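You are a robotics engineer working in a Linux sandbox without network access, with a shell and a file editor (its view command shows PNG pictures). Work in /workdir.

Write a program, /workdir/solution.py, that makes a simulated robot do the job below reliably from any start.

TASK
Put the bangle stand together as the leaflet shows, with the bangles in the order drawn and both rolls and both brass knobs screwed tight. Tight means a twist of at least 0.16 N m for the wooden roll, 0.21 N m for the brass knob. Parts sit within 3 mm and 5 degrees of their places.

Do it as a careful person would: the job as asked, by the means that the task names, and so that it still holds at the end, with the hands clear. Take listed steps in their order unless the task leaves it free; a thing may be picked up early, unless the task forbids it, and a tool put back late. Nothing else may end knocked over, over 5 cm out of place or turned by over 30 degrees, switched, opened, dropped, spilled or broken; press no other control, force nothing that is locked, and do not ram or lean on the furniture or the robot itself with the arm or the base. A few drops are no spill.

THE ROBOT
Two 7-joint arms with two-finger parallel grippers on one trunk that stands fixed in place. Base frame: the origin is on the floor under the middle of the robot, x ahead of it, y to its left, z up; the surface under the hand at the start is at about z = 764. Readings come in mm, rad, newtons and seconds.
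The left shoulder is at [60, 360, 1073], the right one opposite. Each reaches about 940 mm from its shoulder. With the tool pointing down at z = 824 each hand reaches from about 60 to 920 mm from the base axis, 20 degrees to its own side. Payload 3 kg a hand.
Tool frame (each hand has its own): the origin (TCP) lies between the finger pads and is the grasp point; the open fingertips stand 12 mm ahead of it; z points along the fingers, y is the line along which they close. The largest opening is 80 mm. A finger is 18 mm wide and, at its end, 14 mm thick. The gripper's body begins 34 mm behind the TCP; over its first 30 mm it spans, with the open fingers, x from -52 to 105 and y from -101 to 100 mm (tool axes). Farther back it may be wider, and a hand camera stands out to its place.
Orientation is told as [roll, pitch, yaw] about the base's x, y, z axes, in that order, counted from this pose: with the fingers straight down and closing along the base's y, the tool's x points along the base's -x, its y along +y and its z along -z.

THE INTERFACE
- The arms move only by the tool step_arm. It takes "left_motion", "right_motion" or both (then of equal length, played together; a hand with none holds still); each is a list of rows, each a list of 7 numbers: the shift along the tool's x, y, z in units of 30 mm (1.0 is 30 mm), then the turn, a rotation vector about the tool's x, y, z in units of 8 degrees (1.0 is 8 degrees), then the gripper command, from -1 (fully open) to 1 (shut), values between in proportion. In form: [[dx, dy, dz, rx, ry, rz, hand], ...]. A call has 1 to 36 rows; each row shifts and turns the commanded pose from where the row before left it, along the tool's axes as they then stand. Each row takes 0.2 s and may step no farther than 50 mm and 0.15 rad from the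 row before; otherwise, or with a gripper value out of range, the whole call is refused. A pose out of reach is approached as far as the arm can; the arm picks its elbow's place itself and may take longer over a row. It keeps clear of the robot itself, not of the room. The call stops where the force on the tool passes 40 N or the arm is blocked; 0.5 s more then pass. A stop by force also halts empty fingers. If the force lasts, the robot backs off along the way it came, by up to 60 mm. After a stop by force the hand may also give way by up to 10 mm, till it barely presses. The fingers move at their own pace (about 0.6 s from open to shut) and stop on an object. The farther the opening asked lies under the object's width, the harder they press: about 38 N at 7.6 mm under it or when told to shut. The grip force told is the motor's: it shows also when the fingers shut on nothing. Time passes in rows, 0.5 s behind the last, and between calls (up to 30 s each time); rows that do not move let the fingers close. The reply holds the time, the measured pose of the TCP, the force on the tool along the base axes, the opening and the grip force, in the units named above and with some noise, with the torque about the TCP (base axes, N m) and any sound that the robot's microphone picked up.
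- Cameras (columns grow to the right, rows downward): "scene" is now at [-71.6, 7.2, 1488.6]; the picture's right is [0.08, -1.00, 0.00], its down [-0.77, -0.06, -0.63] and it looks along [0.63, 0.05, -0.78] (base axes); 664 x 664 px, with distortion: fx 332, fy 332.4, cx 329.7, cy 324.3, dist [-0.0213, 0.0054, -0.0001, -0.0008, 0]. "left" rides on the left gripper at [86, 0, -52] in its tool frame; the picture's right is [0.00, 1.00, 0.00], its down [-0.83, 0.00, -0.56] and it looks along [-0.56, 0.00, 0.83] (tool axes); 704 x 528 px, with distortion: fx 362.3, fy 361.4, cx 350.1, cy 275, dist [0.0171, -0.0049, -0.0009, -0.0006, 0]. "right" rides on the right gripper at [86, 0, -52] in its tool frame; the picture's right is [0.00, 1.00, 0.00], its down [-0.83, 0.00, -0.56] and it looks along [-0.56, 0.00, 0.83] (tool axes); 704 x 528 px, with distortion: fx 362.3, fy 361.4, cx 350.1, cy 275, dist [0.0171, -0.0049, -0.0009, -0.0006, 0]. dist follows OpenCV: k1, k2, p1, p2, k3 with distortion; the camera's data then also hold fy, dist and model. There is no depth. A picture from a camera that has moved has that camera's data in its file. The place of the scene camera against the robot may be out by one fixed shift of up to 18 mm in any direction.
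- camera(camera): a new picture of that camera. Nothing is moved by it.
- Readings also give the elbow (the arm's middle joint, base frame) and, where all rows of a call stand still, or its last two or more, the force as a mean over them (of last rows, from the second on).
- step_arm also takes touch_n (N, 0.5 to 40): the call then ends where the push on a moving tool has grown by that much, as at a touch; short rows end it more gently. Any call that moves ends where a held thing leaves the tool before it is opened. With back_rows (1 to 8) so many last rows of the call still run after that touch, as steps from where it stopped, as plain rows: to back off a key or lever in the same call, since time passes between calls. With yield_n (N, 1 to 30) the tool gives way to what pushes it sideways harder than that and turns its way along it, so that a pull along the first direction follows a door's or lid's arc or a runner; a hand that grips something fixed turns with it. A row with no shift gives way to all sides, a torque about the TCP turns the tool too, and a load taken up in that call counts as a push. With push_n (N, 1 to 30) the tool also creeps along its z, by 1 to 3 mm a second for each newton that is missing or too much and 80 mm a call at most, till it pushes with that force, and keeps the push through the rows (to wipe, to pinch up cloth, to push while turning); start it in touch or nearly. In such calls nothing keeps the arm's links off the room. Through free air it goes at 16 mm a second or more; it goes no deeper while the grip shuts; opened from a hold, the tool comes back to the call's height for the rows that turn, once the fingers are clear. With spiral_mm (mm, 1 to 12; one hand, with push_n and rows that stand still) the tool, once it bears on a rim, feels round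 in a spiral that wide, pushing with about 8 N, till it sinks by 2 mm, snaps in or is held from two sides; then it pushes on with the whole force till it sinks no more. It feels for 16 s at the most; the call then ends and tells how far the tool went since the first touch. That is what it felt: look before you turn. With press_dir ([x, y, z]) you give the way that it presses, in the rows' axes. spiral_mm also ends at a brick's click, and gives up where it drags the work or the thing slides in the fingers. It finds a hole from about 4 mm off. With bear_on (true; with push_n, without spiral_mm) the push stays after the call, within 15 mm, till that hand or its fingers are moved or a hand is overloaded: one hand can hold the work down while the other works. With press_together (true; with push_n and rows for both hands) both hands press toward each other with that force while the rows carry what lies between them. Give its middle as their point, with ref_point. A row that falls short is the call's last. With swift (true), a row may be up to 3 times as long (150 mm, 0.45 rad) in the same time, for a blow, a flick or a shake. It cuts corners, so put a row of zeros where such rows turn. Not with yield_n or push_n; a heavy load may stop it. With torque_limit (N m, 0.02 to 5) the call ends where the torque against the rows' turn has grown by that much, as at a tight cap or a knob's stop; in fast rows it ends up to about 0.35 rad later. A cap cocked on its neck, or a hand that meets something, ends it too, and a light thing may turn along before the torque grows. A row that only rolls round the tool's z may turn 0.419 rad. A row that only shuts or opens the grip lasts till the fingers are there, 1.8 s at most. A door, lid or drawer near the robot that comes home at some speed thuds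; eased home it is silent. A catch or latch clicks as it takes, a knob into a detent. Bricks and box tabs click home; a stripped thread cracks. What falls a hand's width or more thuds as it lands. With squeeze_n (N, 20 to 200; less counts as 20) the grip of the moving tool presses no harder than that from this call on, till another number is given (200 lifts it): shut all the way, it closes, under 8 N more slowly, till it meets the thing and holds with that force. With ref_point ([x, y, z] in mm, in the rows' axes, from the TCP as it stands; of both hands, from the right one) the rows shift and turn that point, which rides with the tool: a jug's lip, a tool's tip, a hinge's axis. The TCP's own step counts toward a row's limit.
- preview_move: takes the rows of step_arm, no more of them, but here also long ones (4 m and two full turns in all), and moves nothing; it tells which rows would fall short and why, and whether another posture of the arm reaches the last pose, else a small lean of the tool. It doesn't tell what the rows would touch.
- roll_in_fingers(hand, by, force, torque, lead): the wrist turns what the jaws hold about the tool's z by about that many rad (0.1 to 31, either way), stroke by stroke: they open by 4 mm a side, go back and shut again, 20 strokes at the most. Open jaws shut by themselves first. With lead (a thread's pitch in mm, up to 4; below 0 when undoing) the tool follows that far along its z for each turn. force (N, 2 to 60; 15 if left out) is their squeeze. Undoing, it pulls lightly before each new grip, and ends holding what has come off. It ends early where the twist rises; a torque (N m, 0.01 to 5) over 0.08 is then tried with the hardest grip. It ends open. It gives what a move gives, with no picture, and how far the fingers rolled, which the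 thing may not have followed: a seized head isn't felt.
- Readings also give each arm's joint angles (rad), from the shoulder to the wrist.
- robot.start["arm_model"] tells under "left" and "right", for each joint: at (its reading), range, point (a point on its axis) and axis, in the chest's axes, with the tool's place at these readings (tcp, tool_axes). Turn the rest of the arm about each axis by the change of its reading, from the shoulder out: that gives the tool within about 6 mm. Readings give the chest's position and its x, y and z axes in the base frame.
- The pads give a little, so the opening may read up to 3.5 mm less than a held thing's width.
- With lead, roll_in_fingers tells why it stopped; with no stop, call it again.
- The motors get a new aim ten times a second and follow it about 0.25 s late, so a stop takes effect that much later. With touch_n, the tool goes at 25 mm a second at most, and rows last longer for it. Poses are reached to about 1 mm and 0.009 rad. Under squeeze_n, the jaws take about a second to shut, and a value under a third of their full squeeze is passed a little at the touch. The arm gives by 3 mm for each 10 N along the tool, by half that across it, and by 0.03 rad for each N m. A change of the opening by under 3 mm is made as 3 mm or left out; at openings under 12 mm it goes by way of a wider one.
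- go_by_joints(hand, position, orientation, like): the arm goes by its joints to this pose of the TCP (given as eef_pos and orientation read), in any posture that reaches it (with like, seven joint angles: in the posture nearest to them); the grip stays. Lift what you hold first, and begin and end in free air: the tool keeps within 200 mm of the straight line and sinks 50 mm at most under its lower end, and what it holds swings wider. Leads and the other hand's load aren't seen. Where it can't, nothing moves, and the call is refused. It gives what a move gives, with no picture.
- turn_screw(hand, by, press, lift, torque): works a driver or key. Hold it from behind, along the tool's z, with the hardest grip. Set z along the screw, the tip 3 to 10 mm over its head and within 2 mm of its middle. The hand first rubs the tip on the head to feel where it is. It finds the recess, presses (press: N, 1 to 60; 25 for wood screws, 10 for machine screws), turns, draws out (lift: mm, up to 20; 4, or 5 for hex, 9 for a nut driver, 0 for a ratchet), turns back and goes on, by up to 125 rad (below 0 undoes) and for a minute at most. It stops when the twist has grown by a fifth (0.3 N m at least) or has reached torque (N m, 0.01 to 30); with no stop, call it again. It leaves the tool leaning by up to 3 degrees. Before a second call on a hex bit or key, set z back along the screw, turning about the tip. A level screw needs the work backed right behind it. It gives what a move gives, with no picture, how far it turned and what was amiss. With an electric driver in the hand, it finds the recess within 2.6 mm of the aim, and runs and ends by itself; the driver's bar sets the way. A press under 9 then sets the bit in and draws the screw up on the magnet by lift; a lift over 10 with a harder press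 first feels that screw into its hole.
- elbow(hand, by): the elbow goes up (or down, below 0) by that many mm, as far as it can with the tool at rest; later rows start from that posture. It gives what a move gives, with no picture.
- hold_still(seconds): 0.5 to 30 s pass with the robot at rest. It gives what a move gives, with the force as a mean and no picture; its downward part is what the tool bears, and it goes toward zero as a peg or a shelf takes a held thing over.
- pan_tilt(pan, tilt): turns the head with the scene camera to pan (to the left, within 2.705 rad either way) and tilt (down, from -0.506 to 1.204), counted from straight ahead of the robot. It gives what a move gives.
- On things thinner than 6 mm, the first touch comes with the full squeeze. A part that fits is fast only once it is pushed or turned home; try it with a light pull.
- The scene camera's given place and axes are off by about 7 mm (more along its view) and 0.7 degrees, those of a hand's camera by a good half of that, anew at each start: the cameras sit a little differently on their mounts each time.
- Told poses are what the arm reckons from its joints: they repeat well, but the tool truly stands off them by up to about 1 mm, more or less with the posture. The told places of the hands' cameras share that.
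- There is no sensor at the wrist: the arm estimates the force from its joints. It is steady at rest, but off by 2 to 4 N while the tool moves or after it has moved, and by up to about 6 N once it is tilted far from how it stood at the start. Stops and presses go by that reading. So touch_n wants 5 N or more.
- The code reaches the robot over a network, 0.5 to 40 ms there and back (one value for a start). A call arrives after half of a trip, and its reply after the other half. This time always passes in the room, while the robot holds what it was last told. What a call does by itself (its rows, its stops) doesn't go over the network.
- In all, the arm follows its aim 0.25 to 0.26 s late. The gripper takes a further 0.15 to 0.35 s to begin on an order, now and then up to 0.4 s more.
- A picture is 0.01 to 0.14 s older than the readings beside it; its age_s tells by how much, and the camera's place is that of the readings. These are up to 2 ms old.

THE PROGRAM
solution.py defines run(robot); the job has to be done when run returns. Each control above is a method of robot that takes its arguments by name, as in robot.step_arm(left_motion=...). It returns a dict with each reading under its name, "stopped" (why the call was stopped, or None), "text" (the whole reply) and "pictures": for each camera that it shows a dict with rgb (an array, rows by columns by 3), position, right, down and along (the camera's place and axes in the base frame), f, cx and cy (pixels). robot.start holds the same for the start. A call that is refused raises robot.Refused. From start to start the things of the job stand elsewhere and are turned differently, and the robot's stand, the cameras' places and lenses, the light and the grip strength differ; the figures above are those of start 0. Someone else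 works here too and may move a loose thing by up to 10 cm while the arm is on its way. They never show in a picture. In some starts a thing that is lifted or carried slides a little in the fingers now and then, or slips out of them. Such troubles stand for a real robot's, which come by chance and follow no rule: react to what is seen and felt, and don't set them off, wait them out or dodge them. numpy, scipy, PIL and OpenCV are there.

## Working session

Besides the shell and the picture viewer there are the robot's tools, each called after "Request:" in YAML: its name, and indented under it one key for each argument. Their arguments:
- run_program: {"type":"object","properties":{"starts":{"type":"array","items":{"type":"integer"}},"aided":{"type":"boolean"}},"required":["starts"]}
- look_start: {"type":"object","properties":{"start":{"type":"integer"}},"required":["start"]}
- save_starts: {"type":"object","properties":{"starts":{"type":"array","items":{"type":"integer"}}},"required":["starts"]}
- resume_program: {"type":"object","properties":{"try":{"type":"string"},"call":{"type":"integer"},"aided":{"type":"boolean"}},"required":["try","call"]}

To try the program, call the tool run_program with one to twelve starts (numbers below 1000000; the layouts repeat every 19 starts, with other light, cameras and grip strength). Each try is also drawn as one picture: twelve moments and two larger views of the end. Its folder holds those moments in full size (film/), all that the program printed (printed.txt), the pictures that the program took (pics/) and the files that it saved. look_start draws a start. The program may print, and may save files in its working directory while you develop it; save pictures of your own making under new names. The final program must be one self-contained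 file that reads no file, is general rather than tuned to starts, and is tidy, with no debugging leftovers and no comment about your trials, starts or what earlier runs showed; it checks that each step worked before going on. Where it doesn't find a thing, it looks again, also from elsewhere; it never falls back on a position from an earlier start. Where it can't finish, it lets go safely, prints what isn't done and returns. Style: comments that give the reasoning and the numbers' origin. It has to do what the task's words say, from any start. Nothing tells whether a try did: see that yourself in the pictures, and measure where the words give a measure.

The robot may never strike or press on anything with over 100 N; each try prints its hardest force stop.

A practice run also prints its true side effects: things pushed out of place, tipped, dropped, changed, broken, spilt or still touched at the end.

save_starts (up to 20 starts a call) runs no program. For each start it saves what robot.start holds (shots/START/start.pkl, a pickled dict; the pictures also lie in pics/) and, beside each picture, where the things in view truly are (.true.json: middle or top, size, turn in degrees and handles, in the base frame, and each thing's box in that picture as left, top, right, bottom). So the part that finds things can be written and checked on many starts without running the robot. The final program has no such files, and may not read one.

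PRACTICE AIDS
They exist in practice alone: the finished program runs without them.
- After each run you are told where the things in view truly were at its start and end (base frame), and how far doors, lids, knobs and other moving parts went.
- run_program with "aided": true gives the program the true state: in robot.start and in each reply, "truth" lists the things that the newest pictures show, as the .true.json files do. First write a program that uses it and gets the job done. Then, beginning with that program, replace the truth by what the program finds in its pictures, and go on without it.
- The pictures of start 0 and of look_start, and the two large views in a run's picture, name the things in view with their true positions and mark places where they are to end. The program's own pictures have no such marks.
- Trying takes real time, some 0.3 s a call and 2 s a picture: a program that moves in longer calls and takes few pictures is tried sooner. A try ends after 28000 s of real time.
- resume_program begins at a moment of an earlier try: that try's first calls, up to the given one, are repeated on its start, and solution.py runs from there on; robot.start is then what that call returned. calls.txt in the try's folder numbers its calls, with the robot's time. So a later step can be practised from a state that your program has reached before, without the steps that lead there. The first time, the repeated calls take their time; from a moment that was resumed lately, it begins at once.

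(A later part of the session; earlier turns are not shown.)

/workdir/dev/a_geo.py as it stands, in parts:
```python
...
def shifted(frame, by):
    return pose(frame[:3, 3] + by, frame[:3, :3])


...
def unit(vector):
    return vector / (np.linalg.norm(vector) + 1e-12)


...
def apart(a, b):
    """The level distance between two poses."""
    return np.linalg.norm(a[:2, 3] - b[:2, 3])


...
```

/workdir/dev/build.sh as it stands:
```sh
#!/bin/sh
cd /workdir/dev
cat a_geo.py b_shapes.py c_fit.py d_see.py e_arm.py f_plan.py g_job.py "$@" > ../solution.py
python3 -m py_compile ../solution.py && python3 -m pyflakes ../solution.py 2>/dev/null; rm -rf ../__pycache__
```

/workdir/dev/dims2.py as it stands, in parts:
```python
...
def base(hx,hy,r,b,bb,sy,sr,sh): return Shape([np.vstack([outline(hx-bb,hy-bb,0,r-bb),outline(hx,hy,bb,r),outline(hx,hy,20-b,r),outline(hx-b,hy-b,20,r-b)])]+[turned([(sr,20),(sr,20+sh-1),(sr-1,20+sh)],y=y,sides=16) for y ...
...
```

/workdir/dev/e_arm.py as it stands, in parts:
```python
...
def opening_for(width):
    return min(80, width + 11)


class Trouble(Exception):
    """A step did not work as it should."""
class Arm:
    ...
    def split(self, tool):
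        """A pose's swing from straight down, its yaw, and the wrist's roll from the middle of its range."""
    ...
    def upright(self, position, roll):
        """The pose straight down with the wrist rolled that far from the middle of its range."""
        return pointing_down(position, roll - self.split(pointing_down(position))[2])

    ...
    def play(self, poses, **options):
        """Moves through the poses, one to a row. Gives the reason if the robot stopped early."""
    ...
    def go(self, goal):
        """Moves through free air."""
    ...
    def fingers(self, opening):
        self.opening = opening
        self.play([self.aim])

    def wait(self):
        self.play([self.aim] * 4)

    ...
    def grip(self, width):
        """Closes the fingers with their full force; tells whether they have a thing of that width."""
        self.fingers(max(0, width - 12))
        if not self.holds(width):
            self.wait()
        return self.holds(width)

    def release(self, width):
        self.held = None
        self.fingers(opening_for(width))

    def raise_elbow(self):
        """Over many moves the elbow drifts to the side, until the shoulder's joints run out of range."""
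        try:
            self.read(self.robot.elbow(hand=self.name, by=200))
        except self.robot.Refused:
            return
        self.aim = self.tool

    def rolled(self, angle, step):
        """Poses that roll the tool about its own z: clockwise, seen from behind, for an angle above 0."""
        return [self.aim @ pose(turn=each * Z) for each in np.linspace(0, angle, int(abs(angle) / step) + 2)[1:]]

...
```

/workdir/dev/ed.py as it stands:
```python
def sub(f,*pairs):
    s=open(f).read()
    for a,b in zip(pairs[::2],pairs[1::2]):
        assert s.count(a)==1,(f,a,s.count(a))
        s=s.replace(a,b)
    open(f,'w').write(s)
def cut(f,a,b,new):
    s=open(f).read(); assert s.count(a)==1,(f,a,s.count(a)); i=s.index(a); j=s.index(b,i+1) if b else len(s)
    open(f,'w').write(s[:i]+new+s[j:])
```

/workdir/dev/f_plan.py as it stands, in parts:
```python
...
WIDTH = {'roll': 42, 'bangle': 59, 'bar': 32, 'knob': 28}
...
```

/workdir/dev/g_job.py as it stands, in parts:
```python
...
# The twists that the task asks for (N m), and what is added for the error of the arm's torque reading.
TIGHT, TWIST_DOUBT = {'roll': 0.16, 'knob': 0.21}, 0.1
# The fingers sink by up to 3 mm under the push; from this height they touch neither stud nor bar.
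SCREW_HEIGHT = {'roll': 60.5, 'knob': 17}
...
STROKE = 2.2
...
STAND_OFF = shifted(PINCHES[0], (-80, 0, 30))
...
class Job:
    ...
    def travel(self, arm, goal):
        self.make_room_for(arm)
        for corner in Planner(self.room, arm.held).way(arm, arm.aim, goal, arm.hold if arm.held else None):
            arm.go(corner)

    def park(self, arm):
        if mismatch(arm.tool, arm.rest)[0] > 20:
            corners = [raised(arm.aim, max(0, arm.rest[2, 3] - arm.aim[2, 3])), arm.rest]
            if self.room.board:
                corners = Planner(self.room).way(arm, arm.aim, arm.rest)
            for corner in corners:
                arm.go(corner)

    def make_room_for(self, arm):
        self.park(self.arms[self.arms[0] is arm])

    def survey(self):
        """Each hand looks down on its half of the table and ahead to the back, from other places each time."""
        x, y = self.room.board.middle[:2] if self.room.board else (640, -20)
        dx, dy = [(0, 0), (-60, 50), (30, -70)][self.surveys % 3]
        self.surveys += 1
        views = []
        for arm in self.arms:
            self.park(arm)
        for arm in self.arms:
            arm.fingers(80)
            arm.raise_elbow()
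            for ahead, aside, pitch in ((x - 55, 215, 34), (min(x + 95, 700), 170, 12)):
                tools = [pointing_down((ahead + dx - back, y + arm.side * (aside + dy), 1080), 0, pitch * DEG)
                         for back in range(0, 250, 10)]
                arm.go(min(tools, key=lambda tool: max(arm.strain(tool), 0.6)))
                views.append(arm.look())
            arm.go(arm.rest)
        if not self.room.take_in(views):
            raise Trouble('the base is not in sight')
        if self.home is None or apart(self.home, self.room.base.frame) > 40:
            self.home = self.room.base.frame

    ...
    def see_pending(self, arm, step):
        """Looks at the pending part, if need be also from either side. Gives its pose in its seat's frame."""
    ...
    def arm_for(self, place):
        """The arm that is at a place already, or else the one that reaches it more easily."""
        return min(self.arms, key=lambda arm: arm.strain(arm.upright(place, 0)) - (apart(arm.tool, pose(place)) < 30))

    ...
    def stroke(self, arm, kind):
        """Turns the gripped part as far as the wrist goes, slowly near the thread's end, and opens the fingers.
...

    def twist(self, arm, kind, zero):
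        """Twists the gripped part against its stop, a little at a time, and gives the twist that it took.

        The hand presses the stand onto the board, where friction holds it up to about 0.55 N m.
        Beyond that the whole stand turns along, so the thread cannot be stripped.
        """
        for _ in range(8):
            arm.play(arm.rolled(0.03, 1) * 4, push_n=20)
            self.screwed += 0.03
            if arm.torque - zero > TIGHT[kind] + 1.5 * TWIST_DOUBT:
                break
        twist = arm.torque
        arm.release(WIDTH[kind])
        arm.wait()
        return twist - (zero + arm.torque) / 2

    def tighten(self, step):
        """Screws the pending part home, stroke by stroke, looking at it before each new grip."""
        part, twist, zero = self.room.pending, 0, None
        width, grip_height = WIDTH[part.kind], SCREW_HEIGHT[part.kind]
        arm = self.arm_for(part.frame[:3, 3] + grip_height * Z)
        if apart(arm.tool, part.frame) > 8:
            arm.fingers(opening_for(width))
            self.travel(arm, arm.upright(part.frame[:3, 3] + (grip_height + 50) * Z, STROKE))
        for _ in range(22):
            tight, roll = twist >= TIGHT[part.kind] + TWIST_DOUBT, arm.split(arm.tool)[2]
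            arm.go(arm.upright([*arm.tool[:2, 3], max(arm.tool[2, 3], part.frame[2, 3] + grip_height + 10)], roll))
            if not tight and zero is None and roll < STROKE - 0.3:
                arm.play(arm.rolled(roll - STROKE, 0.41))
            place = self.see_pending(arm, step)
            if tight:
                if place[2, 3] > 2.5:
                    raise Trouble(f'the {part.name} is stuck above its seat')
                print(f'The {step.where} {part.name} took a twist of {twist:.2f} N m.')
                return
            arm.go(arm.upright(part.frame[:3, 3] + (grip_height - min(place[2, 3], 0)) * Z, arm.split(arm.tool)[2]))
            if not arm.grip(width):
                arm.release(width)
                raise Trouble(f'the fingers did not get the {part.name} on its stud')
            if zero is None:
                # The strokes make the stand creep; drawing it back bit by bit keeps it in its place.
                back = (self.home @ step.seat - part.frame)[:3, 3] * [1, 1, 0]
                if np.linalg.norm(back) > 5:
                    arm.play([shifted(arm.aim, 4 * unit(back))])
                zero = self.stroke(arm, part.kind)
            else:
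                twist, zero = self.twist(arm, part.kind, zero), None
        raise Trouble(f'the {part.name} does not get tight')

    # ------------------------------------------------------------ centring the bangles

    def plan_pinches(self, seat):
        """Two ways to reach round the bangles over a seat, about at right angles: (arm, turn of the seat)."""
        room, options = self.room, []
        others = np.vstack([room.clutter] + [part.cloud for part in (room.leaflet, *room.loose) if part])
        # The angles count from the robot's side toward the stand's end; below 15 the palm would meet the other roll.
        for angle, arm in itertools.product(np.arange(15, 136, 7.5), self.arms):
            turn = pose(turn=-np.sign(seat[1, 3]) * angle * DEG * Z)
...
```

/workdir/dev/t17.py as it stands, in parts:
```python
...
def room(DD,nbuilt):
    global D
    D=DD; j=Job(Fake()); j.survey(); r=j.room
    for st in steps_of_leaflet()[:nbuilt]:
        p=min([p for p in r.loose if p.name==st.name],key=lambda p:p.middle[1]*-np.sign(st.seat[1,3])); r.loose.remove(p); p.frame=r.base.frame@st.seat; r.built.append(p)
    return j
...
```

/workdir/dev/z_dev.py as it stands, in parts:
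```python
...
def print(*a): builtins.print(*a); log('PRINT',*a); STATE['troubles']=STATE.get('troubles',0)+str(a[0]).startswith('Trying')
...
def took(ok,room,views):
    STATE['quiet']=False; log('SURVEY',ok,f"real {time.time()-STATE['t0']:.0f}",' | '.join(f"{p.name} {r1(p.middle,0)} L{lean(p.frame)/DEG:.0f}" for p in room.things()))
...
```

```bash
cd /workdir/runs; sh() { awk -v a=$2 -v b=$3 '{n=substr($1,2)+0} n>=a && n<=b' $1/log.txt | cut -c1-230; }; sh 023_start234 372 382 | sed -e 's/ q \[[^]]*\]//'; grep SURVEY 023_start234/log.txt | head -2 | grep -o 'blue bangle[^|]*'; echo; sh 023_start235 463 473 | sed -e 's/ q \[[^]]*\]//';  grep SURVEY 023_start235/log.txt | head -2 | grep -o 'yellow bangle[^|]*'; echo; sh 023_start228 896 915 | grep -v fit1; grep PINCH 023_start228/log.txt | tail -12
```

```text
[372 517]    . l 1 2s  [329.3, 479.3, 1078.9] F [-0.5, -1.9, -1.0] Tz 0.0 g 69.5 0.1  
[373 520]    . l 10 5s  [610.5, 201.3, 867.4] F [-1.3, -0.1, -0.1] Tz -0.08 g 69.5 0.1  
[374 522]    . l 1 2s  [610.6, 200.5, 866.1] F [-1.5, -0.3, 0.2] Tz -0.06 g 69.5 0.0  
[375 522]   look 46 l[610.6, 200.5, 866.1] sw[0.0, 0.0] roll0.28
[375 522]     fit1  0.66 moved[0.7, -0.5, -1.0] 1.9deg bangle@[610.8, 200.3, 779.0] lean0.1 err[-0.2, 0.3, -1.0] tilt0 yaw-90.0 
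[375 522]     fit1  0.68 moved[0.2, -0.2, -3.6] 1.2deg bangle@[611.0, 200.0, 778.4] lean0.2 err[0.0, 0.0, -1.6] tilt0 yaw-90.0 
[375 522]     fit1  0.67 moved[0.9, -0.8, -1.2] 1.2deg bangle@[611.0, 200.0, 778.2] lean0.3 err[0.0, -0.0, -1.8] tilt0 yaw-90.0 
[375 522]     fit1  0.64 moved[1.8, 0.2, -0.6] 1.0deg bangle@[615.5, 295.4, 779.4] lean0.2 err[-0.5, 0.4, -0.6] tilt0 yaw-90.0 
[375 522]     fit1  0.65 moved[-0.1, -0.0, -2.8] 1.2deg bangle@[615.5, 295.4, 779.6] lean1.3 err[-0.5, 0.4, -0.4] tilt0 yaw-90.0 
[375 522]     fit1  0.65 moved[1.7, 0.2, -0.4] 1.5deg bangle@[615.4, 295.4, 779.6] lean1.5 err[-0.6, 0.4, -0.4] tilt0 yaw-90.0 
[375 522]     fit1  0.71 moved[1.8, 1.0, -0.1] 0.1deg knob@[705.1, 270.4, 783.5] lean0.0 err[-0.9, 0.4, 0.5] tilt0 yaw-90.0 
[375 522]     fit1  0.20 moved[1.3, 0.5, 0.0] 0.1deg knob@[706.4, 271.0, 783.7] lean180.0 err[0.4, 1.0, 0.7] tilt0 yaw-90.0 
[375 522]     fit1  0.74 moved[0.7, -0.0, -3.8] 1.7deg knob@[705.8, 270.4, 782.7] lean1.7 err[-0.2, 0.4, -0.3] tilt0 yaw-90.0 
[375 522]     fit1  0.74 moved[2.5, 1.0, -0.8] 1.9deg knob@[705.8, 270.4, 782.7] lean1.9 err[-0.2, 0.4, -0.3] tilt0 yaw-90.0 
[376 522]  direct blue bangle [611.0, 200.0, 779.0] l[610.8, 200.2, 787.5] sw[0.0, 0.0] roll0.32
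[377 523]    . l 1 1s  [610.7, 200.6, 866.1] F [-1.8, -0.3, 0.7] Tz -0.02 g 69.5 0.1  
[378 528]    . l 21 8s {'touch_n': 8} [610.6, 200.0, 787.0] F [-0.5, -0.9, -0.6] Tz 0.08 g 69.5 0.0  
[379 529]    . l 1 2s  [610.6, 200.1, 786.9] F [-0.6, -1.0, -0.5] Tz 0.08 g 46.6 0.1  
[380 530]    . l 4 2s  [610.6, 200.1, 786.9] F [-0.4, -0.8, -0.6] Tz 0.08 g 46.6 0.0  
[381 531]    . l 1 1s  [610.6, 200.1, 786.9] F [-0.4, -0.8, -0.7] Tz 0.09 g 69.5 0.1  
[382 532]    . l 2 1s  [610.4, 200.4, 866.8] F [0.2, -0.6, -1.3] Tz -0.12 g 69.5 0.0  
[382 532] PRINT Trying again, as the fingers did not get the blue bangle.
blue bangle [608.0, 200.0, 780.0] L0 
blue bangle [521.0, 186.0, 780.0] L0 

[463 637]    . r 11 4s  [330.8, -480.0, 1078.9] F [0.0, -1.0, -2.8] Tz -0.11 g 69.7 0.1  
[464 637]  direct yellow bangle [512.0, 201.0, 780.0] l[512.0, 201.2, 787.7] sw[-0.0, 0.0] roll1.11
[465 638]    . l 1 1s  [330.2, 480.3, 1079.6] F [0.2, 0.1, 1.4] Tz 0.23 g 69.9 0.2  
[466 640]    . l 9 3s  [512.5, 202.1, 867.4] F [-0.3, 0.8, 1.1] Tz 0.09 g 69.9 0.1  
[467 641]    . l 1 1s  [512.6, 201.9, 866.9] F [0.1, 0.2, 0.6] Tz 0.09 g 69.9 0.0  
[468 641]   look 55 l[512.6, 201.9, 866.9] sw[-0.0, 0.0] roll1.11
[468 641]     fit1  0.65 moved[1.1, -0.5, 0.0] 0.5deg bangle@[513.1, 200.8, 780.0] lean0.1 err[-0.9, -0.2, 0.0] tilt0 yaw-89.0 
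[468 641]     fit1  0.68 moved[0.1, -0.0, -3.0] 0.8deg bangle@[513.1, 200.8, 780.0] lean0.9 err[-0.9, -0.2, -0.0] tilt0 yaw-89.0 
[468 641]     fit1  0.67 moved[1.3, -0.5, -0.2] 1.0deg bangle@[513.3, 200.8, 779.6] lean0.9 err[-0.7, -0.2, -0.4] tilt0 yaw-89.0 
[468 641]     fit1  0.63 moved[0.5, 0.2, -0.4] 0.1deg bangle@[608.4, 202.7, 779.6] lean0.0 err[-0.6, -0.3, -0.4] tilt0 yaw-89.0 
[468 641]     fit1  0.63 moved[1.0, 0.0, -3.7] 0.1deg bangle@[609.4, 202.8, 779.0] lean0.1 err[0.4, -0.2, -1.0] tilt0 yaw-89.0 
[468 641]     fit1  0.63 moved[1.6, 0.2, -0.8] 0.2deg bangle@[609.6, 202.8, 778.8] lean0.1 err[0.6, -0.2, -1.2] tilt0 yaw-89.0 
[469 641]  direct yellow bangle [513.0, 201.0, 780.0] l[513.0, 200.8, 788.0] sw[-0.0, -0.0] roll1.11
[470 642]    . l 1 1s  [513.7, 201.9, 867.3] F [0.0, 0.2, 0.5] Tz 0.09 g 69.9 0.1  
[471 647]    . l 21 9s {'touch_n': 8} [514.1, 201.2, 799.1] F [0.5, -1.0, 2.4] Tz 0.26 g 69.9 0.3 stopped in row 20 (left hand): the force on the tool changed by as much as was asked; the co
[472 648]    . l 1 3s  [513.1, 201.1, 799.2] F [1.1, -0.9, 0.6] Tz 0.23 g 69.9 0.1  
[473 649]    . l 2 2s  [512.1, 201.0, 867.3] F [1.0, -1.5, -0.6] Tz 0.1 g 69.9 0.0  
[473 649] PRINT Trying again, as the fingers did not get the yellow bangle.
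yellow bangle [511.0, 200.0, 780.0] L0 
yellow bangle [515.0, 139.0, 780.0] L0 

[896 1214]    . l 2 2s  [620.9, 163.5, 815.9] F [0.7, 1.5, 0.4] Tz 0.17 g 80.0 0.0 q [2.4, -1.3, -2.1, 1.7, 0.0, 1.2, 1.1]  
[897 1216]    . l 9 5s {'touch_n': 8} [604.9, 135.7, 810.0] F [0.4, 1.4, 0.0] Tz 0.25 g 80.0 0.0 q [2.4, -1.3, -2.1, 1.7, 0.0, 1.1, 1.1]  
[898 1217]    . l 1 1s  [605.0, 135.9, 810.0] F [0.4, 1.4, 0.1] Tz 0.27 g 80.0 0.0 q [2.4, -1.3, -2.1, 1.7, 0.0, 1.1, 1.1]  
[899 1218]    . l 1 1s  [605.0, 135.9, 810.0] F [0.4, 1.3, 0.0] Tz 0.28 g 80.0 0.1 q [2.4, -1.3, -2.1, 1.7, 0.0, 1.1, 1.1]  
[900 1218]    . l 1 3s  [604.6, 135.5, 809.3] F [1.4, 2.4, 2.3] Tz 0.34 g 80.0 0.1 q [2.4, -1.3, -2.1, 1.7, 0.0, 1.1, 1.1]  
[901 1219]    . l 1 6s  [604.6, 135.7, 809.4] F [0.1, 2.0, 1.2] Tz 0.36 g 60.0 0.1 q [2.4, -1.3, -2.1, 1.7, 0.0, 1.1, 1.1]  
[902 1220]    . l 1 7s  [604.7, 135.8, 809.4] F [0.0, 1.7, 1.1] Tz 0.36 g 80.0 0.0 q [2.4, -1.3, -2.1, 1.7, 0.0, 1.1, 1.1]  
[903 1221]    . l 1 3s  [604.1, 135.3, 820.6] F [0.0, 0.5, -1.2] Tz 0.2 g 80.0 0.1 q [2.4, -1.3, -2.1, 1.8, 0.0, 1.1, 1.1]  
[904 1222]    . l 1 7s  [604.1, 135.3, 820.9] F [-0.3, 0.6, -1.0] Tz 0.24 g 60.0 0.2 q [2.4, -1.3, -2.1, 1.8, 0.0, 1.1, 1.1]  
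[905 1223]    . l 1 6s  [604.1, 135.3, 820.9] F [-0.1, 0.7, -1.2] Tz 0.21 g 80.0 0.0 q [2.4, -1.3, -2.1, 1.8, 0.0, 1.1, 1.1]  
[906 1224]    . l 1 1s  [620.1, 164.3, 821.2] F [-0.4, 0.0, 0.3] Tz 0.25 g 80.0 0.0 q [2.4, -1.3, -2.1, 1.7, 0.0, 1.2, 1.1]  
[907 1225]    . l 2 2s  [643.7, 206.0, 839.9] F [-1.4, -0.3, 0.6] Tz 0.29 g 80.0 0.0 q [2.4, -1.3, -2.1, 1.6, 0.0, 1.3, 1.1]  
[908 1226]    . l 1 1s  [643.9, 205.5, 840.1] F [-1.1, -0.1, 0.5] Tz 0.27 g 80.0 0.0 q [2.4, -1.3, -2.1, 1.6, 0.0, 1.3, 1.1]  
[909 1226]   look 117 l[643.9, 205.5, 840.1] sw[-57.0, 32.0] roll0.76
[909 1226]  PINCHED roll[601,131] roll[602,15] red[0,-1] yel[0,-1] gre[0,-1] blu[0,-1] whi[0,-1] pur[0,-1]
[909 1226]   SEATED green bangle [-0.1, -0.4, 0.2] true [-0.0, -1.0]
[909 1226] DONE base@[601.9, 72.3, 789.1] lean0.2 err[0.9, -0.7, 0.1] tilt0 yaw-90.0 | knob@[602.4, 14.6, 881.9] lean0.2 err[0.4, -0.4, -0.1] tilt0 yaw111.0
[909 1226] STEP centring of the bangles right real 3791
[909 1226]  PINCHPLAN [('left', 38), ('right', 128)]
[910 1227]    . l 1 3s  [643.9, 205.5, 840.1] F [-1.2, -0.1, 0.5] Tz 0.29 g 80.0 0.1 q [2.4, -1.3, -2.1, 1.6, 0.0, 1.3, 1.1]  
[911 1229]    . l 3 3s  [643.7, 206.4, 935.6] F [-0.1, 0.2, 0.5] Tz 0.12 g 80.0 0.1 q [2.3, -1.1, -2.0, 1.6, 0.1, 1.3, 1.2]  
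[912 1236]    . l 36 13s  [547.3, -8.9, 935.1] F [-2.2, 0.3, -1.3] Tz -0.18 g 80.0 0.0 q [2.9, -1.5, -1.5, 2.0, -2.2, 2.2, -0.5]  ['left hand out of reach, approached as far as the arm can: row 34 (row 34: joint 1 at its end (1 is
[913 1237]    . l 2 2s  [547.4, -7.9, 934.9] F [-1.5, -0.8, -0.2] Tz 0.06 g 80.0 0.1 q [2.9, -1.5, -1.5, 2.0, -2.2, 2.2, -0.6]  ['left hand out of reach, approached as far as the arm can: row 1 (row 1: joint 1 at its end (1 is at 
[914 1238]    . l 5 1s  [547.3, -8.1, 935.0] F [-2.9, -0.8, -0.4] Tz -0.13 g 80.0 0.1 q [2.9, -1.5, -1.5, 2.0, -2.2, 2.2, -0.5]  ['left hand out of reach, approached as far as the arm can: row 1 (row 1: joint 1 at its end (1 is at
[915 1239]    . l 5 1s  [547.4, -7.9, 934.7] F [-2.4, -1.3, -0.8] Tz -0.12 g 80.0 0.0 q [2.9, -1.5, -1.5, 2.0, -2.2, 2.2, -0.6]  ['left hand out of reach, approached as far as the arm can: row 1 (row 1: joint 1 at its end (1 is at
[915 1239] PRINT Trying again, as the left arm fell short of a pose.
[432 615]  PINCHED roll[601,124] roll[599,9] red[1,0] yel[-2,1] blu[0,0]
[448 638]  PINCHED roll[601,124] roll[599,9] red[1,0] yel[0,-1] blu[0,0]
[546 754]  PINCHPLAN [('left', 38), ('right', 128)]
[564 772]  PINCHED roll[601,124] roll[599,9] red[1,0] yel[0,-1] gre[0,1] blu[0,-1] whi[0,-1] pur[-1,-1]
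[588 800]  PINCHED roll[601,124] roll[599,9] red[1,0] yel[0,-1] gre[0,1] blu[0,0] whi[1,-1] pur[0,-1]
[867 1176]  PINCHPLAN [('right', -30), ('left', -120)]
[889 1200]  PINCHED roll[601,131] roll[602,15] red[1,-1] yel[1,-1] gre[0,-1] blu[0,-1] whi[0,-1] pur[0,-1]
[909 1226]  PINCHED roll[601,131] roll[602,15] red[0,-1] yel[0,-1] gre[0,-1] blu[0,-1] whi[0,-1] pur[0,-1]
[909 1226]  PINCHPLAN [('left', 38), ('right', 128)]
[938 1270]  PINCHPLAN [('left', 38), ('right', 128)]
[958 1305]  PINCHED roll[601,131] roll[602,15] red[0,-1] yel[0,-1] gre[0,-1] blu[0,-1] whi[0,0] pur[-1,0]
[980 1331]  PINCHED roll[601,131] roll[602,15] red[0,-1] yel[0,-1] gre[0,-1] blu[0,-1] whi[-1,0] pur[-1,0]
```

```bash
cd /workdir/runs; grep -E "^\S+ \S+ +\. l|elbow left|STEP" 023_start228/log.txt | grep -E "\[(329|330|331)\.[0-9], (479|480)|elbow|STEP" | sed -e 's/F \[.*q / /' | cut -c1-150 | tail -42;  sh() { awk -v a=$2 -v b=$3 '{n=substr($1,2)+0} n>=a && n<=b' $1/log.txt | cut -c1-230; }; sh 023_start228 889 896 | grep ' \. l' | sed -e 's/F \[.*q / /'; sh 023_start228 938 946 | grep ' \. l' | sed -e 's/F \[.*q / /'; grep -c "out of reach" 01[789]*/log.txt 023*/log.txt
```

```text
[2 3]    . l 8 3s  [330.1, 479.8, 1079.6]  [-0.2, -0.9, -0.2, 2.8, -0.2, 1.2, -0.2]  
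[5 7]    . l 1 2s  [329.7, 479.7, 1080.1]  [-0.2, -0.9, -0.2, 2.8, -0.2, 1.2, -0.2]  
[6 8]    elbow left [330.1, 480.0, 1080.3] [-115.9, 311.9, 1343.8] [-0.3, -0.8, -0.1, 2.8, -0.1, 1.2, -0.3] None  -0.213, 1.239, -0.216]|right_elbow: 
[13 19]    . l 12 5s  [329.2, 479.7, 1079.6]  [-0.3, -0.9, -0.1, 2.8, -0.1, 1.2, -0.3]  
[22 32] STEP roll left real 165
[25 64]    . l 1 1s  [329.7, 479.9, 1079.9]  [-0.3, -0.8, -0.1, 2.8, -0.1, 1.2, -0.3]  
[30 75]    . l 1 2s  [329.9, 479.8, 1080.7]  [-0.3, -0.8, -0.1, 2.8, -0.1, 1.2, -0.3]  
[31 76]    elbow left [329.9, 479.8, 1080.7] [-117.0, 312.1, 1344.0] [-0.3, -0.8, -0.1, 2.8, -0.1, 1.2, -0.3] None 3, 2.768, -0.11, 1.218, -0.323]|rig
[38 84]    . l 9 4s  [329.8, 480.4, 1079.7]  [-0.3, -0.8, -0.1, 2.8, -0.1, 1.2, -0.4]  
[48 94] STEP roll left real 336
[51 126]    . l 1 3s  [330.0, 479.7, 1080.0]  [-0.3, -0.8, -0.1, 2.8, -0.1, 1.2, -0.3]  
[165 276] STEP roll right real 871
[170 287]    . l 1 1s  [331.0, 480.0, 1079.0]  [0.6, -1.2, -0.8, 2.7, -0.7, 1.5, 0.3]  
[292 457] STEP red bangle left real 1332
[324 490] STEP blue bangle right real 1417
[374 546]    . l 25 8s  [330.4, 480.6, 1079.6]  [0.1, -0.9, -0.4, 2.8, -0.3, 1.3, -0.1]  
[389 562] STEP yellow bangle left real 1566
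[392 567]    . l 1 2s  [330.8, 480.7, 1079.8]  [0.1, -0.9, -0.4, 2.8, -0.3, 1.3, -0.1]  
[419 599]    . l 11 4s  [331.5, 480.1, 1079.9]  [-0.0, -0.9, -0.3, 2.8, -0.3, 1.3, -0.2]  
[433 616]    . l 1 2s  [331.2, 480.5, 1080.7]  [-0.0, -0.9, -0.3, 2.8, -0.3, 1.3, -0.2]  
[448 638] STEP white bangle right real 1710
[480 678] STEP green bangle left real 1793
[482 683]    . l 1 1s  [330.0, 480.0, 1080.3]  [0.1, -0.9, -0.5, 2.8, -0.4, 1.3, -0.1]  
[516 718] STEP purple bangle right real 1873
[566 779]    . l 25 8s  [329.0, 479.7, 1079.4]  [0.5, -1.2, -0.7, 2.7, -0.7, 1.5, 0.2]  
[588 800] STEP bar top real 2031
[592 806]    . l 1 2s  [329.3, 479.5, 1079.7]  [0.5, -1.2, -0.7, 2.7, -0.7, 1.5, 0.2]  
[617 833] STEP knob left real 2101
[742 1001] STEP knob right real 2821
[744 1006]    . l 13 6s  [329.9, 480.4, 1078.6]  [0.6, -1.2, -0.8, 2.7, -0.7, 1.6, 0.3]  
[867 1176] STEP centring of the bangles left real 3662
[890 1202]    . l 1 3s  [330.1, 480.3, 1078.6]  [0.6, -1.2, -0.8, 2.7, -0.7, 1.6, 0.3]  
[909 1226] STEP centring of the bangles right real 3791
[916 1244]    . l 21 8s  [331.7, 480.3, 1083.0]  [0.8, -1.5, -0.9, 2.7, -0.9, 1.8, 0.5]  
[917 1244]    . l 1 1s  [330.2, 480.7, 1079.5]  [0.8, -1.5, -0.9, 2.7, -0.9, 1.8, 0.5]  
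[918 1245]    . l 1 1s  [330.1, 480.7, 1079.6]  [0.8, -1.5, -0.9, 2.7, -0.9, 1.8, 0.5]  
[919 1247]    elbow left [330.3, 480.3, 1079.6] [-101.9, 282.0, 1345.8] [-0.4, -0.8, 0.0, 2.8, 0.0, 1.2, -0.4] None , -0.499, 1.356, 0.058]|right_elbo
[938 1270] STEP centring of the bangles right real 3887
[960 1312]    . l 25 7s  [329.7, 480.1, 1079.5]  [-0.4, -0.8, -0.0, 2.8, -0.0, 1.2, -0.4]  
[890 1202]    . l 1 3s  [330.1, 480.3, 1078.6]  [0.6, -1.2, -0.8, 2.7, -0.7, 1.6, 0.3]  
[892 1211]    . l 14 6s  [642.8, 201.3, 838.5]  [2.4, -1.3, -2.1, 1.6, 0.0, 1.3, 1.1]  
[893 1212]    . l 1 1s  [644.9, 204.1, 839.4]  [2.4, -1.3, -2.1, 1.6, 0.0, 1.3, 1.1]  
[894 1212]    . l 1 2s  [644.7, 204.2, 839.4]  [2.4, -1.3, -2.1, 1.6, 0.0, 1.3, 1.1]  
[896 1214]    . l 2 2s  [620.9, 163.5, 815.9]  [2.4, -1.3, -2.1, 1.7, 0.0, 1.2, 1.1]  
[939 1284]    . l 1 19s  [330.4, 478.6, 1079.9]  [-0.4, -0.8, 0.0, 2.8, 0.0, 1.2, -0.4]  
[940 1290]    . l 25 10s  [533.4, -39.0, 839.0]  [-1.5, -0.9, 2.3, 1.9, -0.7, 0.8, -0.9]  
[941 1291]    . l 1 1s  [534.8, -36.6, 839.9]  [-1.5, -0.9, 2.3, 1.9, -0.7, 0.8, -0.9]  
[942 1292]    . l 1 1s  [534.6, -36.8, 839.9]  [-1.5, -0.9, 2.3, 1.9, -0.7, 0.8, -0.9]  
[944 1293]    . l 2 2s  [573.8, -7.9, 815.5]  [-1.5, -1.0, 2.3, 1.9, -0.7, 0.7, -0.9]  
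[945 1295]    . l 9 3s {'touch_n': 8} [598.2, 12.0, 809.1]  [-1.6, -1.1, 2.3, 1.9, -0.7, 0.7, -0.9]  
[946 1296]    . l 1 1s  [598.1, 12.1, 809.1]  [-1.6, -1.1, 2.3, 1.9, -0.7, 0.7, -0.9]  
017_start210/log.txt:0
017_start211/log.txt:0
017_start212/log.txt:0
017_start213/log.txt:0
018_start214/log.txt:0
018_start219/log.txt:0
018_start220/log.txt:3
018_start222/log.txt:3
019_start217/log.txt:2
019_start218/log.txt:2
019_start224/log.txt:4
019_start227/log.txt:3
023_start228/log.txt:7
023_start234/log.txt:3
023_start235/log.txt:2
023_start239/log.txt:3
```

```bash
cd /workdir/runs; grep -h "out of reach" 019_start224/log.txt 023_start23[459]/log.txt | sed -e 's/F \[.* g //' | cut -c1-250
```

```text
[15 20]    elbow right [329.9, -479.6, 1079.7] [-110.2, -294.9, 1344.1] [-0.4, -0.8, -0.0, 2.8, -0.0, 1.2, -0.4] None ight hand out of reach, approached as far as the arm can: row 1|chest position: [0.1, 0.1, 1073.0]|chest axes: [[1.0, 0.0, 0.0], [0.
[169 272]    elbow right [329.4, -479.9, 1080.4] [-79.0, -234.2, 1339.9] [-0.6, -0.9, 0.2, 2.8, 0.2, 1.2, -0.6] None 9.9]|right hand out of reach, approached as far as the arm can: row 1|chest position: [0.1, -0.1, 1073.0]|chest axes: [[1.0, 0.0, 0.0
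[220 370]    elbow right [330.2, -479.9, 1080.5] [-82.1, -241.9, 1342.1] [-0.6, -0.9, 0.2, 2.8, 0.1, 1.2, -0.5] None ght hand out of reach, approached as far as the arm can: row 1|chest position: [0.0, -0.3, 1073.0]|chest axes: [[1.0, 0.0, 0.0], [0.0
[536 786]    elbow right [330.8, -480.0, 1080.0] [-128.1, -345.0, 1340.0] [-0.2, -0.9, -0.2, 2.8, -0.2, 1.2, -0.3] None 40.0]|right hand out of reach, approached as far as the arm can: row 1|chest position: [0.1, 0.0, 1073.0]|chest axes: [[1.0, 0.0, 
[15 20]    elbow right [330.9, -480.2, 1080.4] [-108.0, -296.0, 1345.0] [-0.4, -0.8, -0.0, 2.8, -0.0, 1.2, -0.4] None nd out of reach, approached as far as the arm can: row 1|chest position: [0.1, 0.2, 1073.0]|chest axes: [[1.0, 0.0, -0.0001], [0.0, 
[397 548]    elbow right [330.0, -479.8, 1081.0] [-119.0, -319.0, 1342.8] [-0.3, -0.8, -0.1, 2.8, -0.1, 1.2, -0.3] None .8]|right hand out of reach, approached as far as the arm can: row 1|chest position: [-0.0, -0.0, 1073.0]|chest axes: [[1.0, 0.0, 
[945 1253]    elbow right [330.9, -479.4, 1080.7] [-96.9, -272.0, 1346.0] [-0.5, -0.8, 0.1, 2.8, 0.1, 1.2, -0.5] None 6.0]|right hand out of reach, approached as far as the arm can: row 1|chest position: [0.0, -0.1, 1072.9]|chest axes: [[1.0, 0.0, 0.
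[15 23]    elbow right [329.9, -480.1, 1079.7] [-124.2, -336.0, 1342.1] [-0.2, -0.9, -0.2, 2.8, -0.1, 1.2, -0.3] None .1]|right hand out of reach, approached as far as the arm can: row 1|chest position: [0.1, -0.0, 1073.1]|chest axes: [[1.0, 0.0, 0.0
[485 665]    elbow right [330.8, -479.7, 1079.3] [-116.0, -314.9, 1344.1] [-0.3, -0.8, -0.1, 2.8, -0.1, 1.2, -0.3] None .1]|right hand out of reach, approached as far as the arm can: row 1|chest position: [0.0, -0.0, 1073.1]|chest axes: [[1.0, 0.0, 0
[17 22]    elbow right [330.6, -479.5, 1079.7] [-116.2, -313.0, 1343.9] [-0.3, -0.8, -0.1, 2.8, -0.1, 1.2, -0.3] None ight hand out of reach, approached as far as the arm can: row 1|chest position: [-0.0, 0.0, 1073.1]|chest axes: [[1.0, 0.0, 0.0], [0
[214 321]    elbow right [330.4, -479.9, 1080.5] [-115.9, -313.0, 1344.0] [-0.3, -0.8, -0.1, 2.8, -0.1, 1.2, -0.3] None ight hand out of reach, approached as far as the arm can: row 1|chest position: [-0.1, 0.1, 1073.0]|chest axes: [[1.0, 0.0, 0.0], 
[1149 1554]    elbow right [330.9, -481.1, 1079.5] [-87.9, -253.8, 1344.1] [-0.6, -0.8, 0.1, 2.8, 0.1, 1.2, -0.5] None ight hand out of reach, approached as far as the arm can: row 1|chest position: [0.0, -0.1, 1072.9]|chest axes: [[1.0, 0.0, 0.0], [
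```

```bash
cd /workdir/dev && python3 - <<'E'
from ed import *
sub('g_job.py',
'''            for corner in corners:
                arm.go(corner)

    def make_room_for''','''            for corner in corners:
                arm.go(corner)
            arm.raise_elbow()

    def make_room_for''',
'''            arm.fingers(80)
            arm.raise_elbow()
''','''            arm.fingers(80)
''',
'''TIGHT, TWIST_DOUBT = {'roll': 0.16, 'knob': 0.21}, 0.1''','''TIGHT, TWIST_DOUBT = {'roll': 0.16, 'knob': 0.21}, 0.05''',
'''        arm.fingers(80)
        self.travel(arm, self.room.base.frame @ seat @ STAND_OFF)''','''        # Coming from its rest, the arm does not wind its shoulder up between two such poses.
        self.park(arm)
        arm.fingers(80)
        self.travel(arm, self.room.base.frame @ seat @ STAND_OFF)''')
cut('g_job.py','    def twist(','    # ------------------------------------------------------------ centring','''    def twist(self, arm, kind, zero):
        """Twists the gripped part against its stop, a little at a time, and gives the most that it took.

        The hand presses the stand onto the board, where friction holds it up to about 0.55 N m.
        Beyond that the whole stand turns along, so the thread cannot be stripped.
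        """
        readings = [zero]
        while len(readings) < 9 and readings[-1] - zero < TIGHT[kind] + 3 * TWIST_DOUBT:
            arm.play(arm.rolled(0.03, 1) * 4, push_n=20)
            self.screwed += 0.03
            readings.append(arm.torque)
        arm.release(WIDTH[kind])
        arm.wait()
        return max(readings[1:]) - (zero + arm.torque) / 2

    def tighten(self, step):
        """Screws the pending part home, stroke by stroke, looking at it before each new grip."""
        part, twists, zero = self.room.pending, [], None
        width, grip_height = WIDTH[part.kind], SCREW_HEIGHT[part.kind]
        arm = self.arm_for(part.frame[:3, 3] + grip_height * Z)
        if apart(arm.tool, part.frame) > 8:
            arm.fingers(opening_for(width))
            self.travel(arm, arm.upright(part.frame[:3, 3] + (grip_height + 50) * Z, STROKE))
        for _ in range(30):
            # A single reading may be out by 0.2 N m, so it takes two twists to call the part tight.
            tight = sum(twist >= TIGHT[part.kind] + TWIST_DOUBT for twist in twists) > 1
            roll = arm.split(arm.tool)[2]
            arm.go(arm.upright([*arm.tool[:2, 3], max(arm.tool[2, 3], part.frame[2, 3] + grip_height + 10)], roll))
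            if not tight and zero is None and roll < STROKE - 0.3:
                arm.play(arm.rolled(roll - STROKE, 0.41))
            place = self.see_pending(arm, step)
            if tight:
                if place[2, 3] > 2.5:
                    raise Trouble(f'the {part.name} is stuck above its seat')
                print(f'The {step.where} {part.name} took twists of', *np.round(twists, 2), 'N m.')
                return
            arm.go(arm.upright(part.frame[:3, 3] + (grip_height - min(place[2, 3], 0)) * Z, arm.split(arm.tool)[2]))
            if not arm.grip(width):
                arm.release(width)
                raise Trouble(f'the fingers did not get the {part.name} on its stud')
            if zero is not None:
                twists, zero = twists + [self.twist(arm, part.kind, zero)], None
                continue
            # The strokes make the stand creep; drawing it back bit by bit keeps it in its place.
            back, before = (self.home @ step.seat - part.frame)[:3, 3] * [1, 1, 0], self.screwed
            if np.linalg.norm(back) > 5:
                arm.play([shifted(arm.aim, 4 * unit(back))])
            zero = self.stroke(arm, part.kind)
            if self.screwed - before > 1.5:
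                # A part that turns a quarter turn farther was not home, whatever it took before.
                twists = []
        raise Trouble(f'the {part.name} does not get tight')

''')
E
./build.sh z_dev.py; export OMP_NUM_THREADS=1 OPENBLAS_NUM_THREADS=1; python3 t14.py 0 1 | tail -2; cd ../runs; grep -E "SEATED|SURVEY" 023*/log.txt | grep -c None; grep -h "END" 023*/log.txt; grep -h "'touch_n'" 023*/log.txt | wc -l; grep -h CAMEDOWN 023*/log.txt | grep -v "aim (0, 0)" | cut -c1-200
```

```text
  take knob [704.0, -180.0, 783.0] L0 r[704.0, -180.0, 788.0] sw[-0.0, -0.0] roll-1.1 st0.0 (39, 28) cpu37
calls 276 rows 1499 cpu 39
0
[981 1335] END real 4026
[1335 1747] END real 6263
[1251 1646] END real 5480
[1325 1786] END real 6142
176
```

Request:
run_program:
  starts: [240,242,244,245]
  aided: true

```text
start 240: the program ran to its end; ended at 1882 s after 1360 calls; force stops 0; side effects: none; picture: runs/024_start240/film.png
truly, at the start (base frame, mm): bangle stand base middle [595.0, -30.0, 789.0], turned -90.0 degrees; top bar middle [763.0, -44.0, 779.0], turned 112.0 degrees; red bangle middle [610.0, -210.0, 780.0], turned -90.0 degrees; yellow bangle middle [520.0, 245.0, 780.0], turned -90.0 degrees; green bangle middle [436.0, -280.0, 776.0], turned 20.0 degrees; blue bangle middle [610.0, 150.0, 780.0], turned -90.0 degrees; white bangle middle [419.0, -183.0, 771.0], turned -55.0 degrees; purple bangle middle [615.0, 245.0, 780.0], turned -90.0 degrees; wooden roll middle [775.0, 188.0, 794.0], turned 39.0 degrees; wooden roll middle [712.0, -224.0, 794.0], turned -125.0 degrees; brass knob middle [705.0, 220.0, 783.0], turned -90.0 degrees; brass knob middle [705.0, -280.0, 783.0], turned -90.0 degrees; bangle stand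 kit board middle [630.0, -30.0, 768.0], turned -90.0 degrees; bangle stand leaflet middle [939.0, 77.0, 897.0], turned -91.0 degrees
truly, at the end (base frame, mm): bangle stand base middle [601.0, -28.0, 789.0], turned -90.0 degrees; top bar middle [600.0, -28.0, 865.0], turned 90.0 degrees; red bangle middle [599.0, 29.0, 800.0], turned -26.0 degrees; yellow bangle middle [600.0, 29.0, 814.0], turned -163.0 degrees; green bangle middle [600.0, 30.0, 828.0], turned 115.0 degrees; blue bangle middle [600.0, -87.0, 800.0], turned -135.0 degrees; white bangle middle [601.0, -86.0, 814.0], turned 29.0 degrees; purple bangle middle [601.0, -86.0, 828.0], turned -161.0 degrees; wooden roll middle [600.0, 30.0, 838.0], turned -137.0 degrees; wooden roll middle [601.0, -86.0, 838.0], turned 159.0 degrees; brass knob middle [600.0, 30.0, 882.0], turned -41.0 degrees; brass knob middle [601.0, -86.0, 882.0], turned 170.0 degrees; yellow t-shirt middle [427.0, -677.0, 775.0], its own corners (two of the hem, then the upper outer ends) [[536.0, -650.0, 777.0], [535.0, -725.0, 772.0], [456.0, -744.0, 773.0], [456.0, -614.0, 775.0]], the middle of its top edge [538.0, -673.0, 773.0], 29% lying open; right tool box catch middle [688.0, -677.0, 896.0], turned to 0.0 degrees (shut 0.0, open 100.0)
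truly, parts that move: right tool box catch turns from 0 (shut) to 100 (open) degrees: 0 at the start, 0 to 0 on the way, 0 at the end
The left roll took twists of 0.69 0.3 N m.
The right roll took twists of 0.1 0.25 0.34 N m.
Trying again, as the red bangle slipped out of the fingers.
Trying again, as the white bangle slipped out of the fingers.
Trying again, as the green bangle slipped out of the fingers.
Trying again, as the fingers did not get the purple bangle.
The left knob took twists of 0.41 0.3 N m.
Trying again, as the knob slipped out of the fingers.
The right knob took twists of 0.37 0.34 N m.

start 242: the program ran to its end; ended at 1551 s after 1170 calls; force stops 0; side effects: none; picture: runs/024_start242/film.png
truly, at the start (base frame, mm): bangle stand base middle [595.0, 20.0, 789.0], turned -90.0 degrees; top bar middle [766.0, 194.0, 779.0], turned 86.0 degrees; red bangle middle [610.0, -160.0, 780.0], turned -90.0 degrees; yellow bangle middle [520.0, 295.0, 780.0], turned -90.0 degrees; green bangle middle [550.0, -289.0, 780.0], turned 10.0 degrees; blue bangle middle [610.0, 200.0, 780.0], turned -90.0 degrees; white bangle middle [434.0, -201.0, 776.0], turned 29.0 degrees; purple bangle middle [615.0, 295.0, 780.0], turned -90.0 degrees; wooden roll middle [723.0, 11.0, 794.0], turned 167.0 degrees; wooden roll middle [779.0, -103.0, 794.0], turned -61.0 degrees; brass knob middle [705.0, 270.0, 783.0], turned -90.0 degrees; brass knob middle [705.0, -230.0, 783.0], turned -90.0 degrees; bangle stand kit board middle [630.0, 20.0, 768.0], turned -90.0 degrees; blue cloth middle [850.0, 495.0, 776.0], its own corners [[805.0, 543.0, 767.0], [801.0, 534.0, 773.0], [785.0, 524.0, 773.0], [803.0, 542.0, 785.0]], 29% lying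 open; bangle stand leaflet middle [947.0, 127.0, 897.0], turned -93.0 degrees; rubber mallet middle [710.0, -450.0, 793.0], turned 6.0 degrees
truly, at the end (base frame, mm): bangle stand base middle [597.0, 20.0, 789.0], turned -89.0 degrees; top bar middle [598.0, 20.0, 865.0], turned 91.0 degrees; red bangle middle [597.0, 78.0, 800.0], turned -138.0 degrees; yellow bangle middle [597.0, 78.0, 814.0], turned -160.0 degrees; green bangle middle [597.0, 78.0, 828.0], turned 98.0 degrees; blue bangle middle [599.0, -38.0, 800.0], turned -126.0 degrees; white bangle middle [599.0, -38.0, 814.0], turned 104.0 degrees; purple bangle middle [598.0, -38.0, 828.0], turned 174.0 degrees; wooden roll middle [597.0, 78.0, 838.0], turned 65.0 degrees; wooden roll middle [598.0, -38.0, 838.0], turned -88.0 degrees; brass knob middle [597.0, 78.0, 882.0], turned 42.0 degrees; brass knob middle [598.0, -38.0, 882.0], turned 117.0 degrees; yellow t-shirt middle [426.0, -628.0, 775.0], its own corners (two of the hem, then the upper outer ends) [[536.0, -600.0, 777.0], [535.0, -675.0, 772.0], [456.0, -694.0, 773.0], [456.0, -564.0, 775.0]], the middle of its top edge [538.0, -623.0, 773.0], 29% lying open; right tool box catch middle [688.0, -627.0, 896.0], turned to 0.0 degrees (shut 0.0, open 100.0)
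truly, parts that move: right tool box catch turns from 0 (shut) to 100 (open) degrees: 0 at the start, 0 to 0 on the way, 0 at the end
Trying again, as the roll slipped out of the fingers.
The left roll took twists of 0.25 0.44 N m.
The right roll took twists of 0.3 0.32 N m.
The left knob took twists of 0.18 0.32 0.28 N m.
The right knob took twists of 0.42 0.47 N m.

start 244: the program ran to its end; ended at 341 s after 271 calls; force stops 0; side effects: none; picture: runs/024_start244/film.png
truly, at the start (base frame, mm): bangle stand base middle [545.0, -30.0, 789.0], turned -90.0 degrees; top bar middle [687.0, -29.0, 779.0], turned 45.0 degrees; red bangle middle [560.0, -210.0, 780.0], turned -90.0 degrees; yellow bangle middle [470.0, 245.0, 780.0], turned -90.0 degrees; green bangle middle [450.0, -354.0, 780.0], turned 69.0 degrees; blue bangle middle [560.0, 150.0, 780.0], turned -90.0 degrees; white bangle middle [316.0, -276.0, 771.0], turned -89.0 degrees; purple bangle middle [565.0, 245.0, 780.0], turned -90.0 degrees; wooden roll middle [719.0, 90.0, 794.0], turned -79.0 degrees; wooden roll middle [700.0, -182.0, 794.0], turned -32.0 degrees; brass knob middle [655.0, 220.0, 783.0], turned -90.0 degrees; brass knob middle [655.0, -280.0, 783.0], turned -90.0 degrees; bangle stand kit board middle [580.0, -30.0, 768.0], turned -90.0 degrees; rubber mallet middle [660.0, -500.0, 793.0], turned 6.0 degrees; right tool box catch middle [638.0, -677.0, 896.0], turned to 0.0 degrees (shut 0.0, open 100.0)
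truly, at the end (base frame, mm): bangle stand base middle [543.0, -29.0, 789.0], turned -94.0 degrees; top bar middle [687.0, -29.0, 779.0], turned 45.0 degrees; red bangle middle [560.0, -210.0, 780.0], turned -90.0 degrees; yellow bangle middle [470.0, 245.0, 780.0], turned -90.0 degrees; green bangle middle [450.0, -354.0, 780.0], turned 69.0 degrees; blue bangle middle [560.0, 150.0, 780.0], turned -90.0 degrees; white bangle middle [316.0, -276.0, 771.0], turned -89.0 degrees; purple bangle middle [565.0, 245.0, 780.0], turned -90.0 degrees; wooden roll middle [547.0, 29.0, 838.0], turned -153.0 degrees; wooden roll middle [716.0, -167.0, 817.0], turned -121.0 degrees; brass knob middle [655.0, 220.0, 783.0], turned -90.0 degrees; brass knob middle [655.0, -280.0, 783.0], turned -90.0 degrees; yellow t-shirt middle [376.0, -678.0, 775.0], its own corners (two of the hem, then the upper outer ends) [[486.0, -650.0, 777.0], [485.0, -725.0, 772.0], [406.0, -744.0, 773.0], [405.0, -614.0, 775.0]], the middle of its top edge [488.0, -673.0, 773.0], 29% lying open
truly, parts that move: right tool box catch turns from 0 (shut) to 100 (open) degrees: 0 at the start, 0 to 0 on the way, 0 at the end
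The left roll took twists of 0.32 0.42 N m.
Trying again, as something is in the way of the roll.
Trying again, as something is in the way of the roll.
Trying again, as something is in the way of the roll.
Trying again, as something is in the way of the roll.
Trying again, as something is in the way of the roll.
Trying again, as something is in the way of the roll.
Trying again, as something is in the way of the roll.
Letting go where the hand is, as something is in the way of the roll.
Not done: right roll, left red bangle, right blue bangle, left yellow bangle, right white bangle, left green bangle, right purple bangle, top bar, left knob, right knob, left centring of the bangles, right centring of the bangles

start 245: the program ran to its end; ended at 360 s after 274 calls; force stops 0; side effects: none; picture: runs/024_start245/film.png
truly, at the start (base frame, mm): bangle stand base middle [645.0, -80.0, 789.0], turned -90.0 degrees; top bar middle [812.0, -120.0, 779.0], turned 112.0 degrees; red bangle middle [660.0, -260.0, 780.0], turned -90.0 degrees; yellow bangle middle [570.0, 195.0, 780.0], turned -90.0 degrees; green bangle middle [587.0, -425.0, 780.0], turned -74.0 degrees; blue bangle middle [660.0, 100.0, 780.0], turned -90.0 degrees; white bangle middle [530.0, -241.0, 780.0], turned -45.0 degrees; purple bangle middle [665.0, 195.0, 780.0], turned -90.0 degrees; wooden roll middle [757.0, 35.0, 794.0], turned -68.0 degrees; wooden roll middle [797.0, -267.0, 794.0], turned 11.0 degrees; brass knob middle [755.0, 170.0, 783.0], turned -90.0 degrees; brass knob middle [755.0, -330.0, 783.0], turned -90.0 degrees; bangle stand kit board middle [680.0, -80.0, 768.0], turned -90.0 degrees
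truly, at the end (base frame, mm): bangle stand base middle [649.0, -82.0, 789.0], turned -93.0 degrees; top bar middle [812.0, -120.0, 779.0], turned 112.0 degrees; red bangle middle [660.0, -260.0, 780.0], turned -90.0 degrees; yellow bangle middle [570.0, 195.0, 780.0], turned -90.0 degrees; green bangle middle [587.0, -425.0, 780.0], turned -74.0 degrees; blue bangle middle [660.0, 100.0, 780.0], turned -90.0 degrees; white bangle middle [530.0, -241.0, 780.0], turned -45.0 degrees; purple bangle middle [665.0, 195.0, 780.0], turned -90.0 degrees; wooden roll middle [652.0, -24.0, 838.0], turned -143.0 degrees; wooden roll middle [757.0, -215.0, 817.0], turned -151.0 degrees; brass knob middle [755.0, 170.0, 783.0], turned -90.0 degrees; brass knob middle [755.0, -330.0, 783.0], turned -90.0 degrees; yellow t-shirt middle [476.0, -728.0, 775.0], its own corners (two of the hem, then the upper outer ends) [[586.0, -700.0, 777.0], [585.0, -775.0, 772.0], [506.0, -794.0, 773.0], [505.0, -664.0, 775.0]], the middle of its top edge [588.0, -723.0, 773.0], 29% lying open
The left roll took twists of 0.45 0.48 N m.
Trying again, as something is in the way of the roll.
Trying again, as something is in the way of the roll.
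Trying again, as something is in the way of the roll.
Trying again, as something is in the way of the roll.
Trying again, as something is in the way of the roll.
Trying again, as something is in the way of the roll.
Trying again, as something is in the way of the roll.
Letting go where the hand is, as something is in the way of the roll.
Not done: right roll, left red bangle, right blue bangle, left yellow bangle, right white bangle, left green bangle, right purple bangle, top bar, left knob, right knob, left centring of the bangles, right centring of the bangles
```

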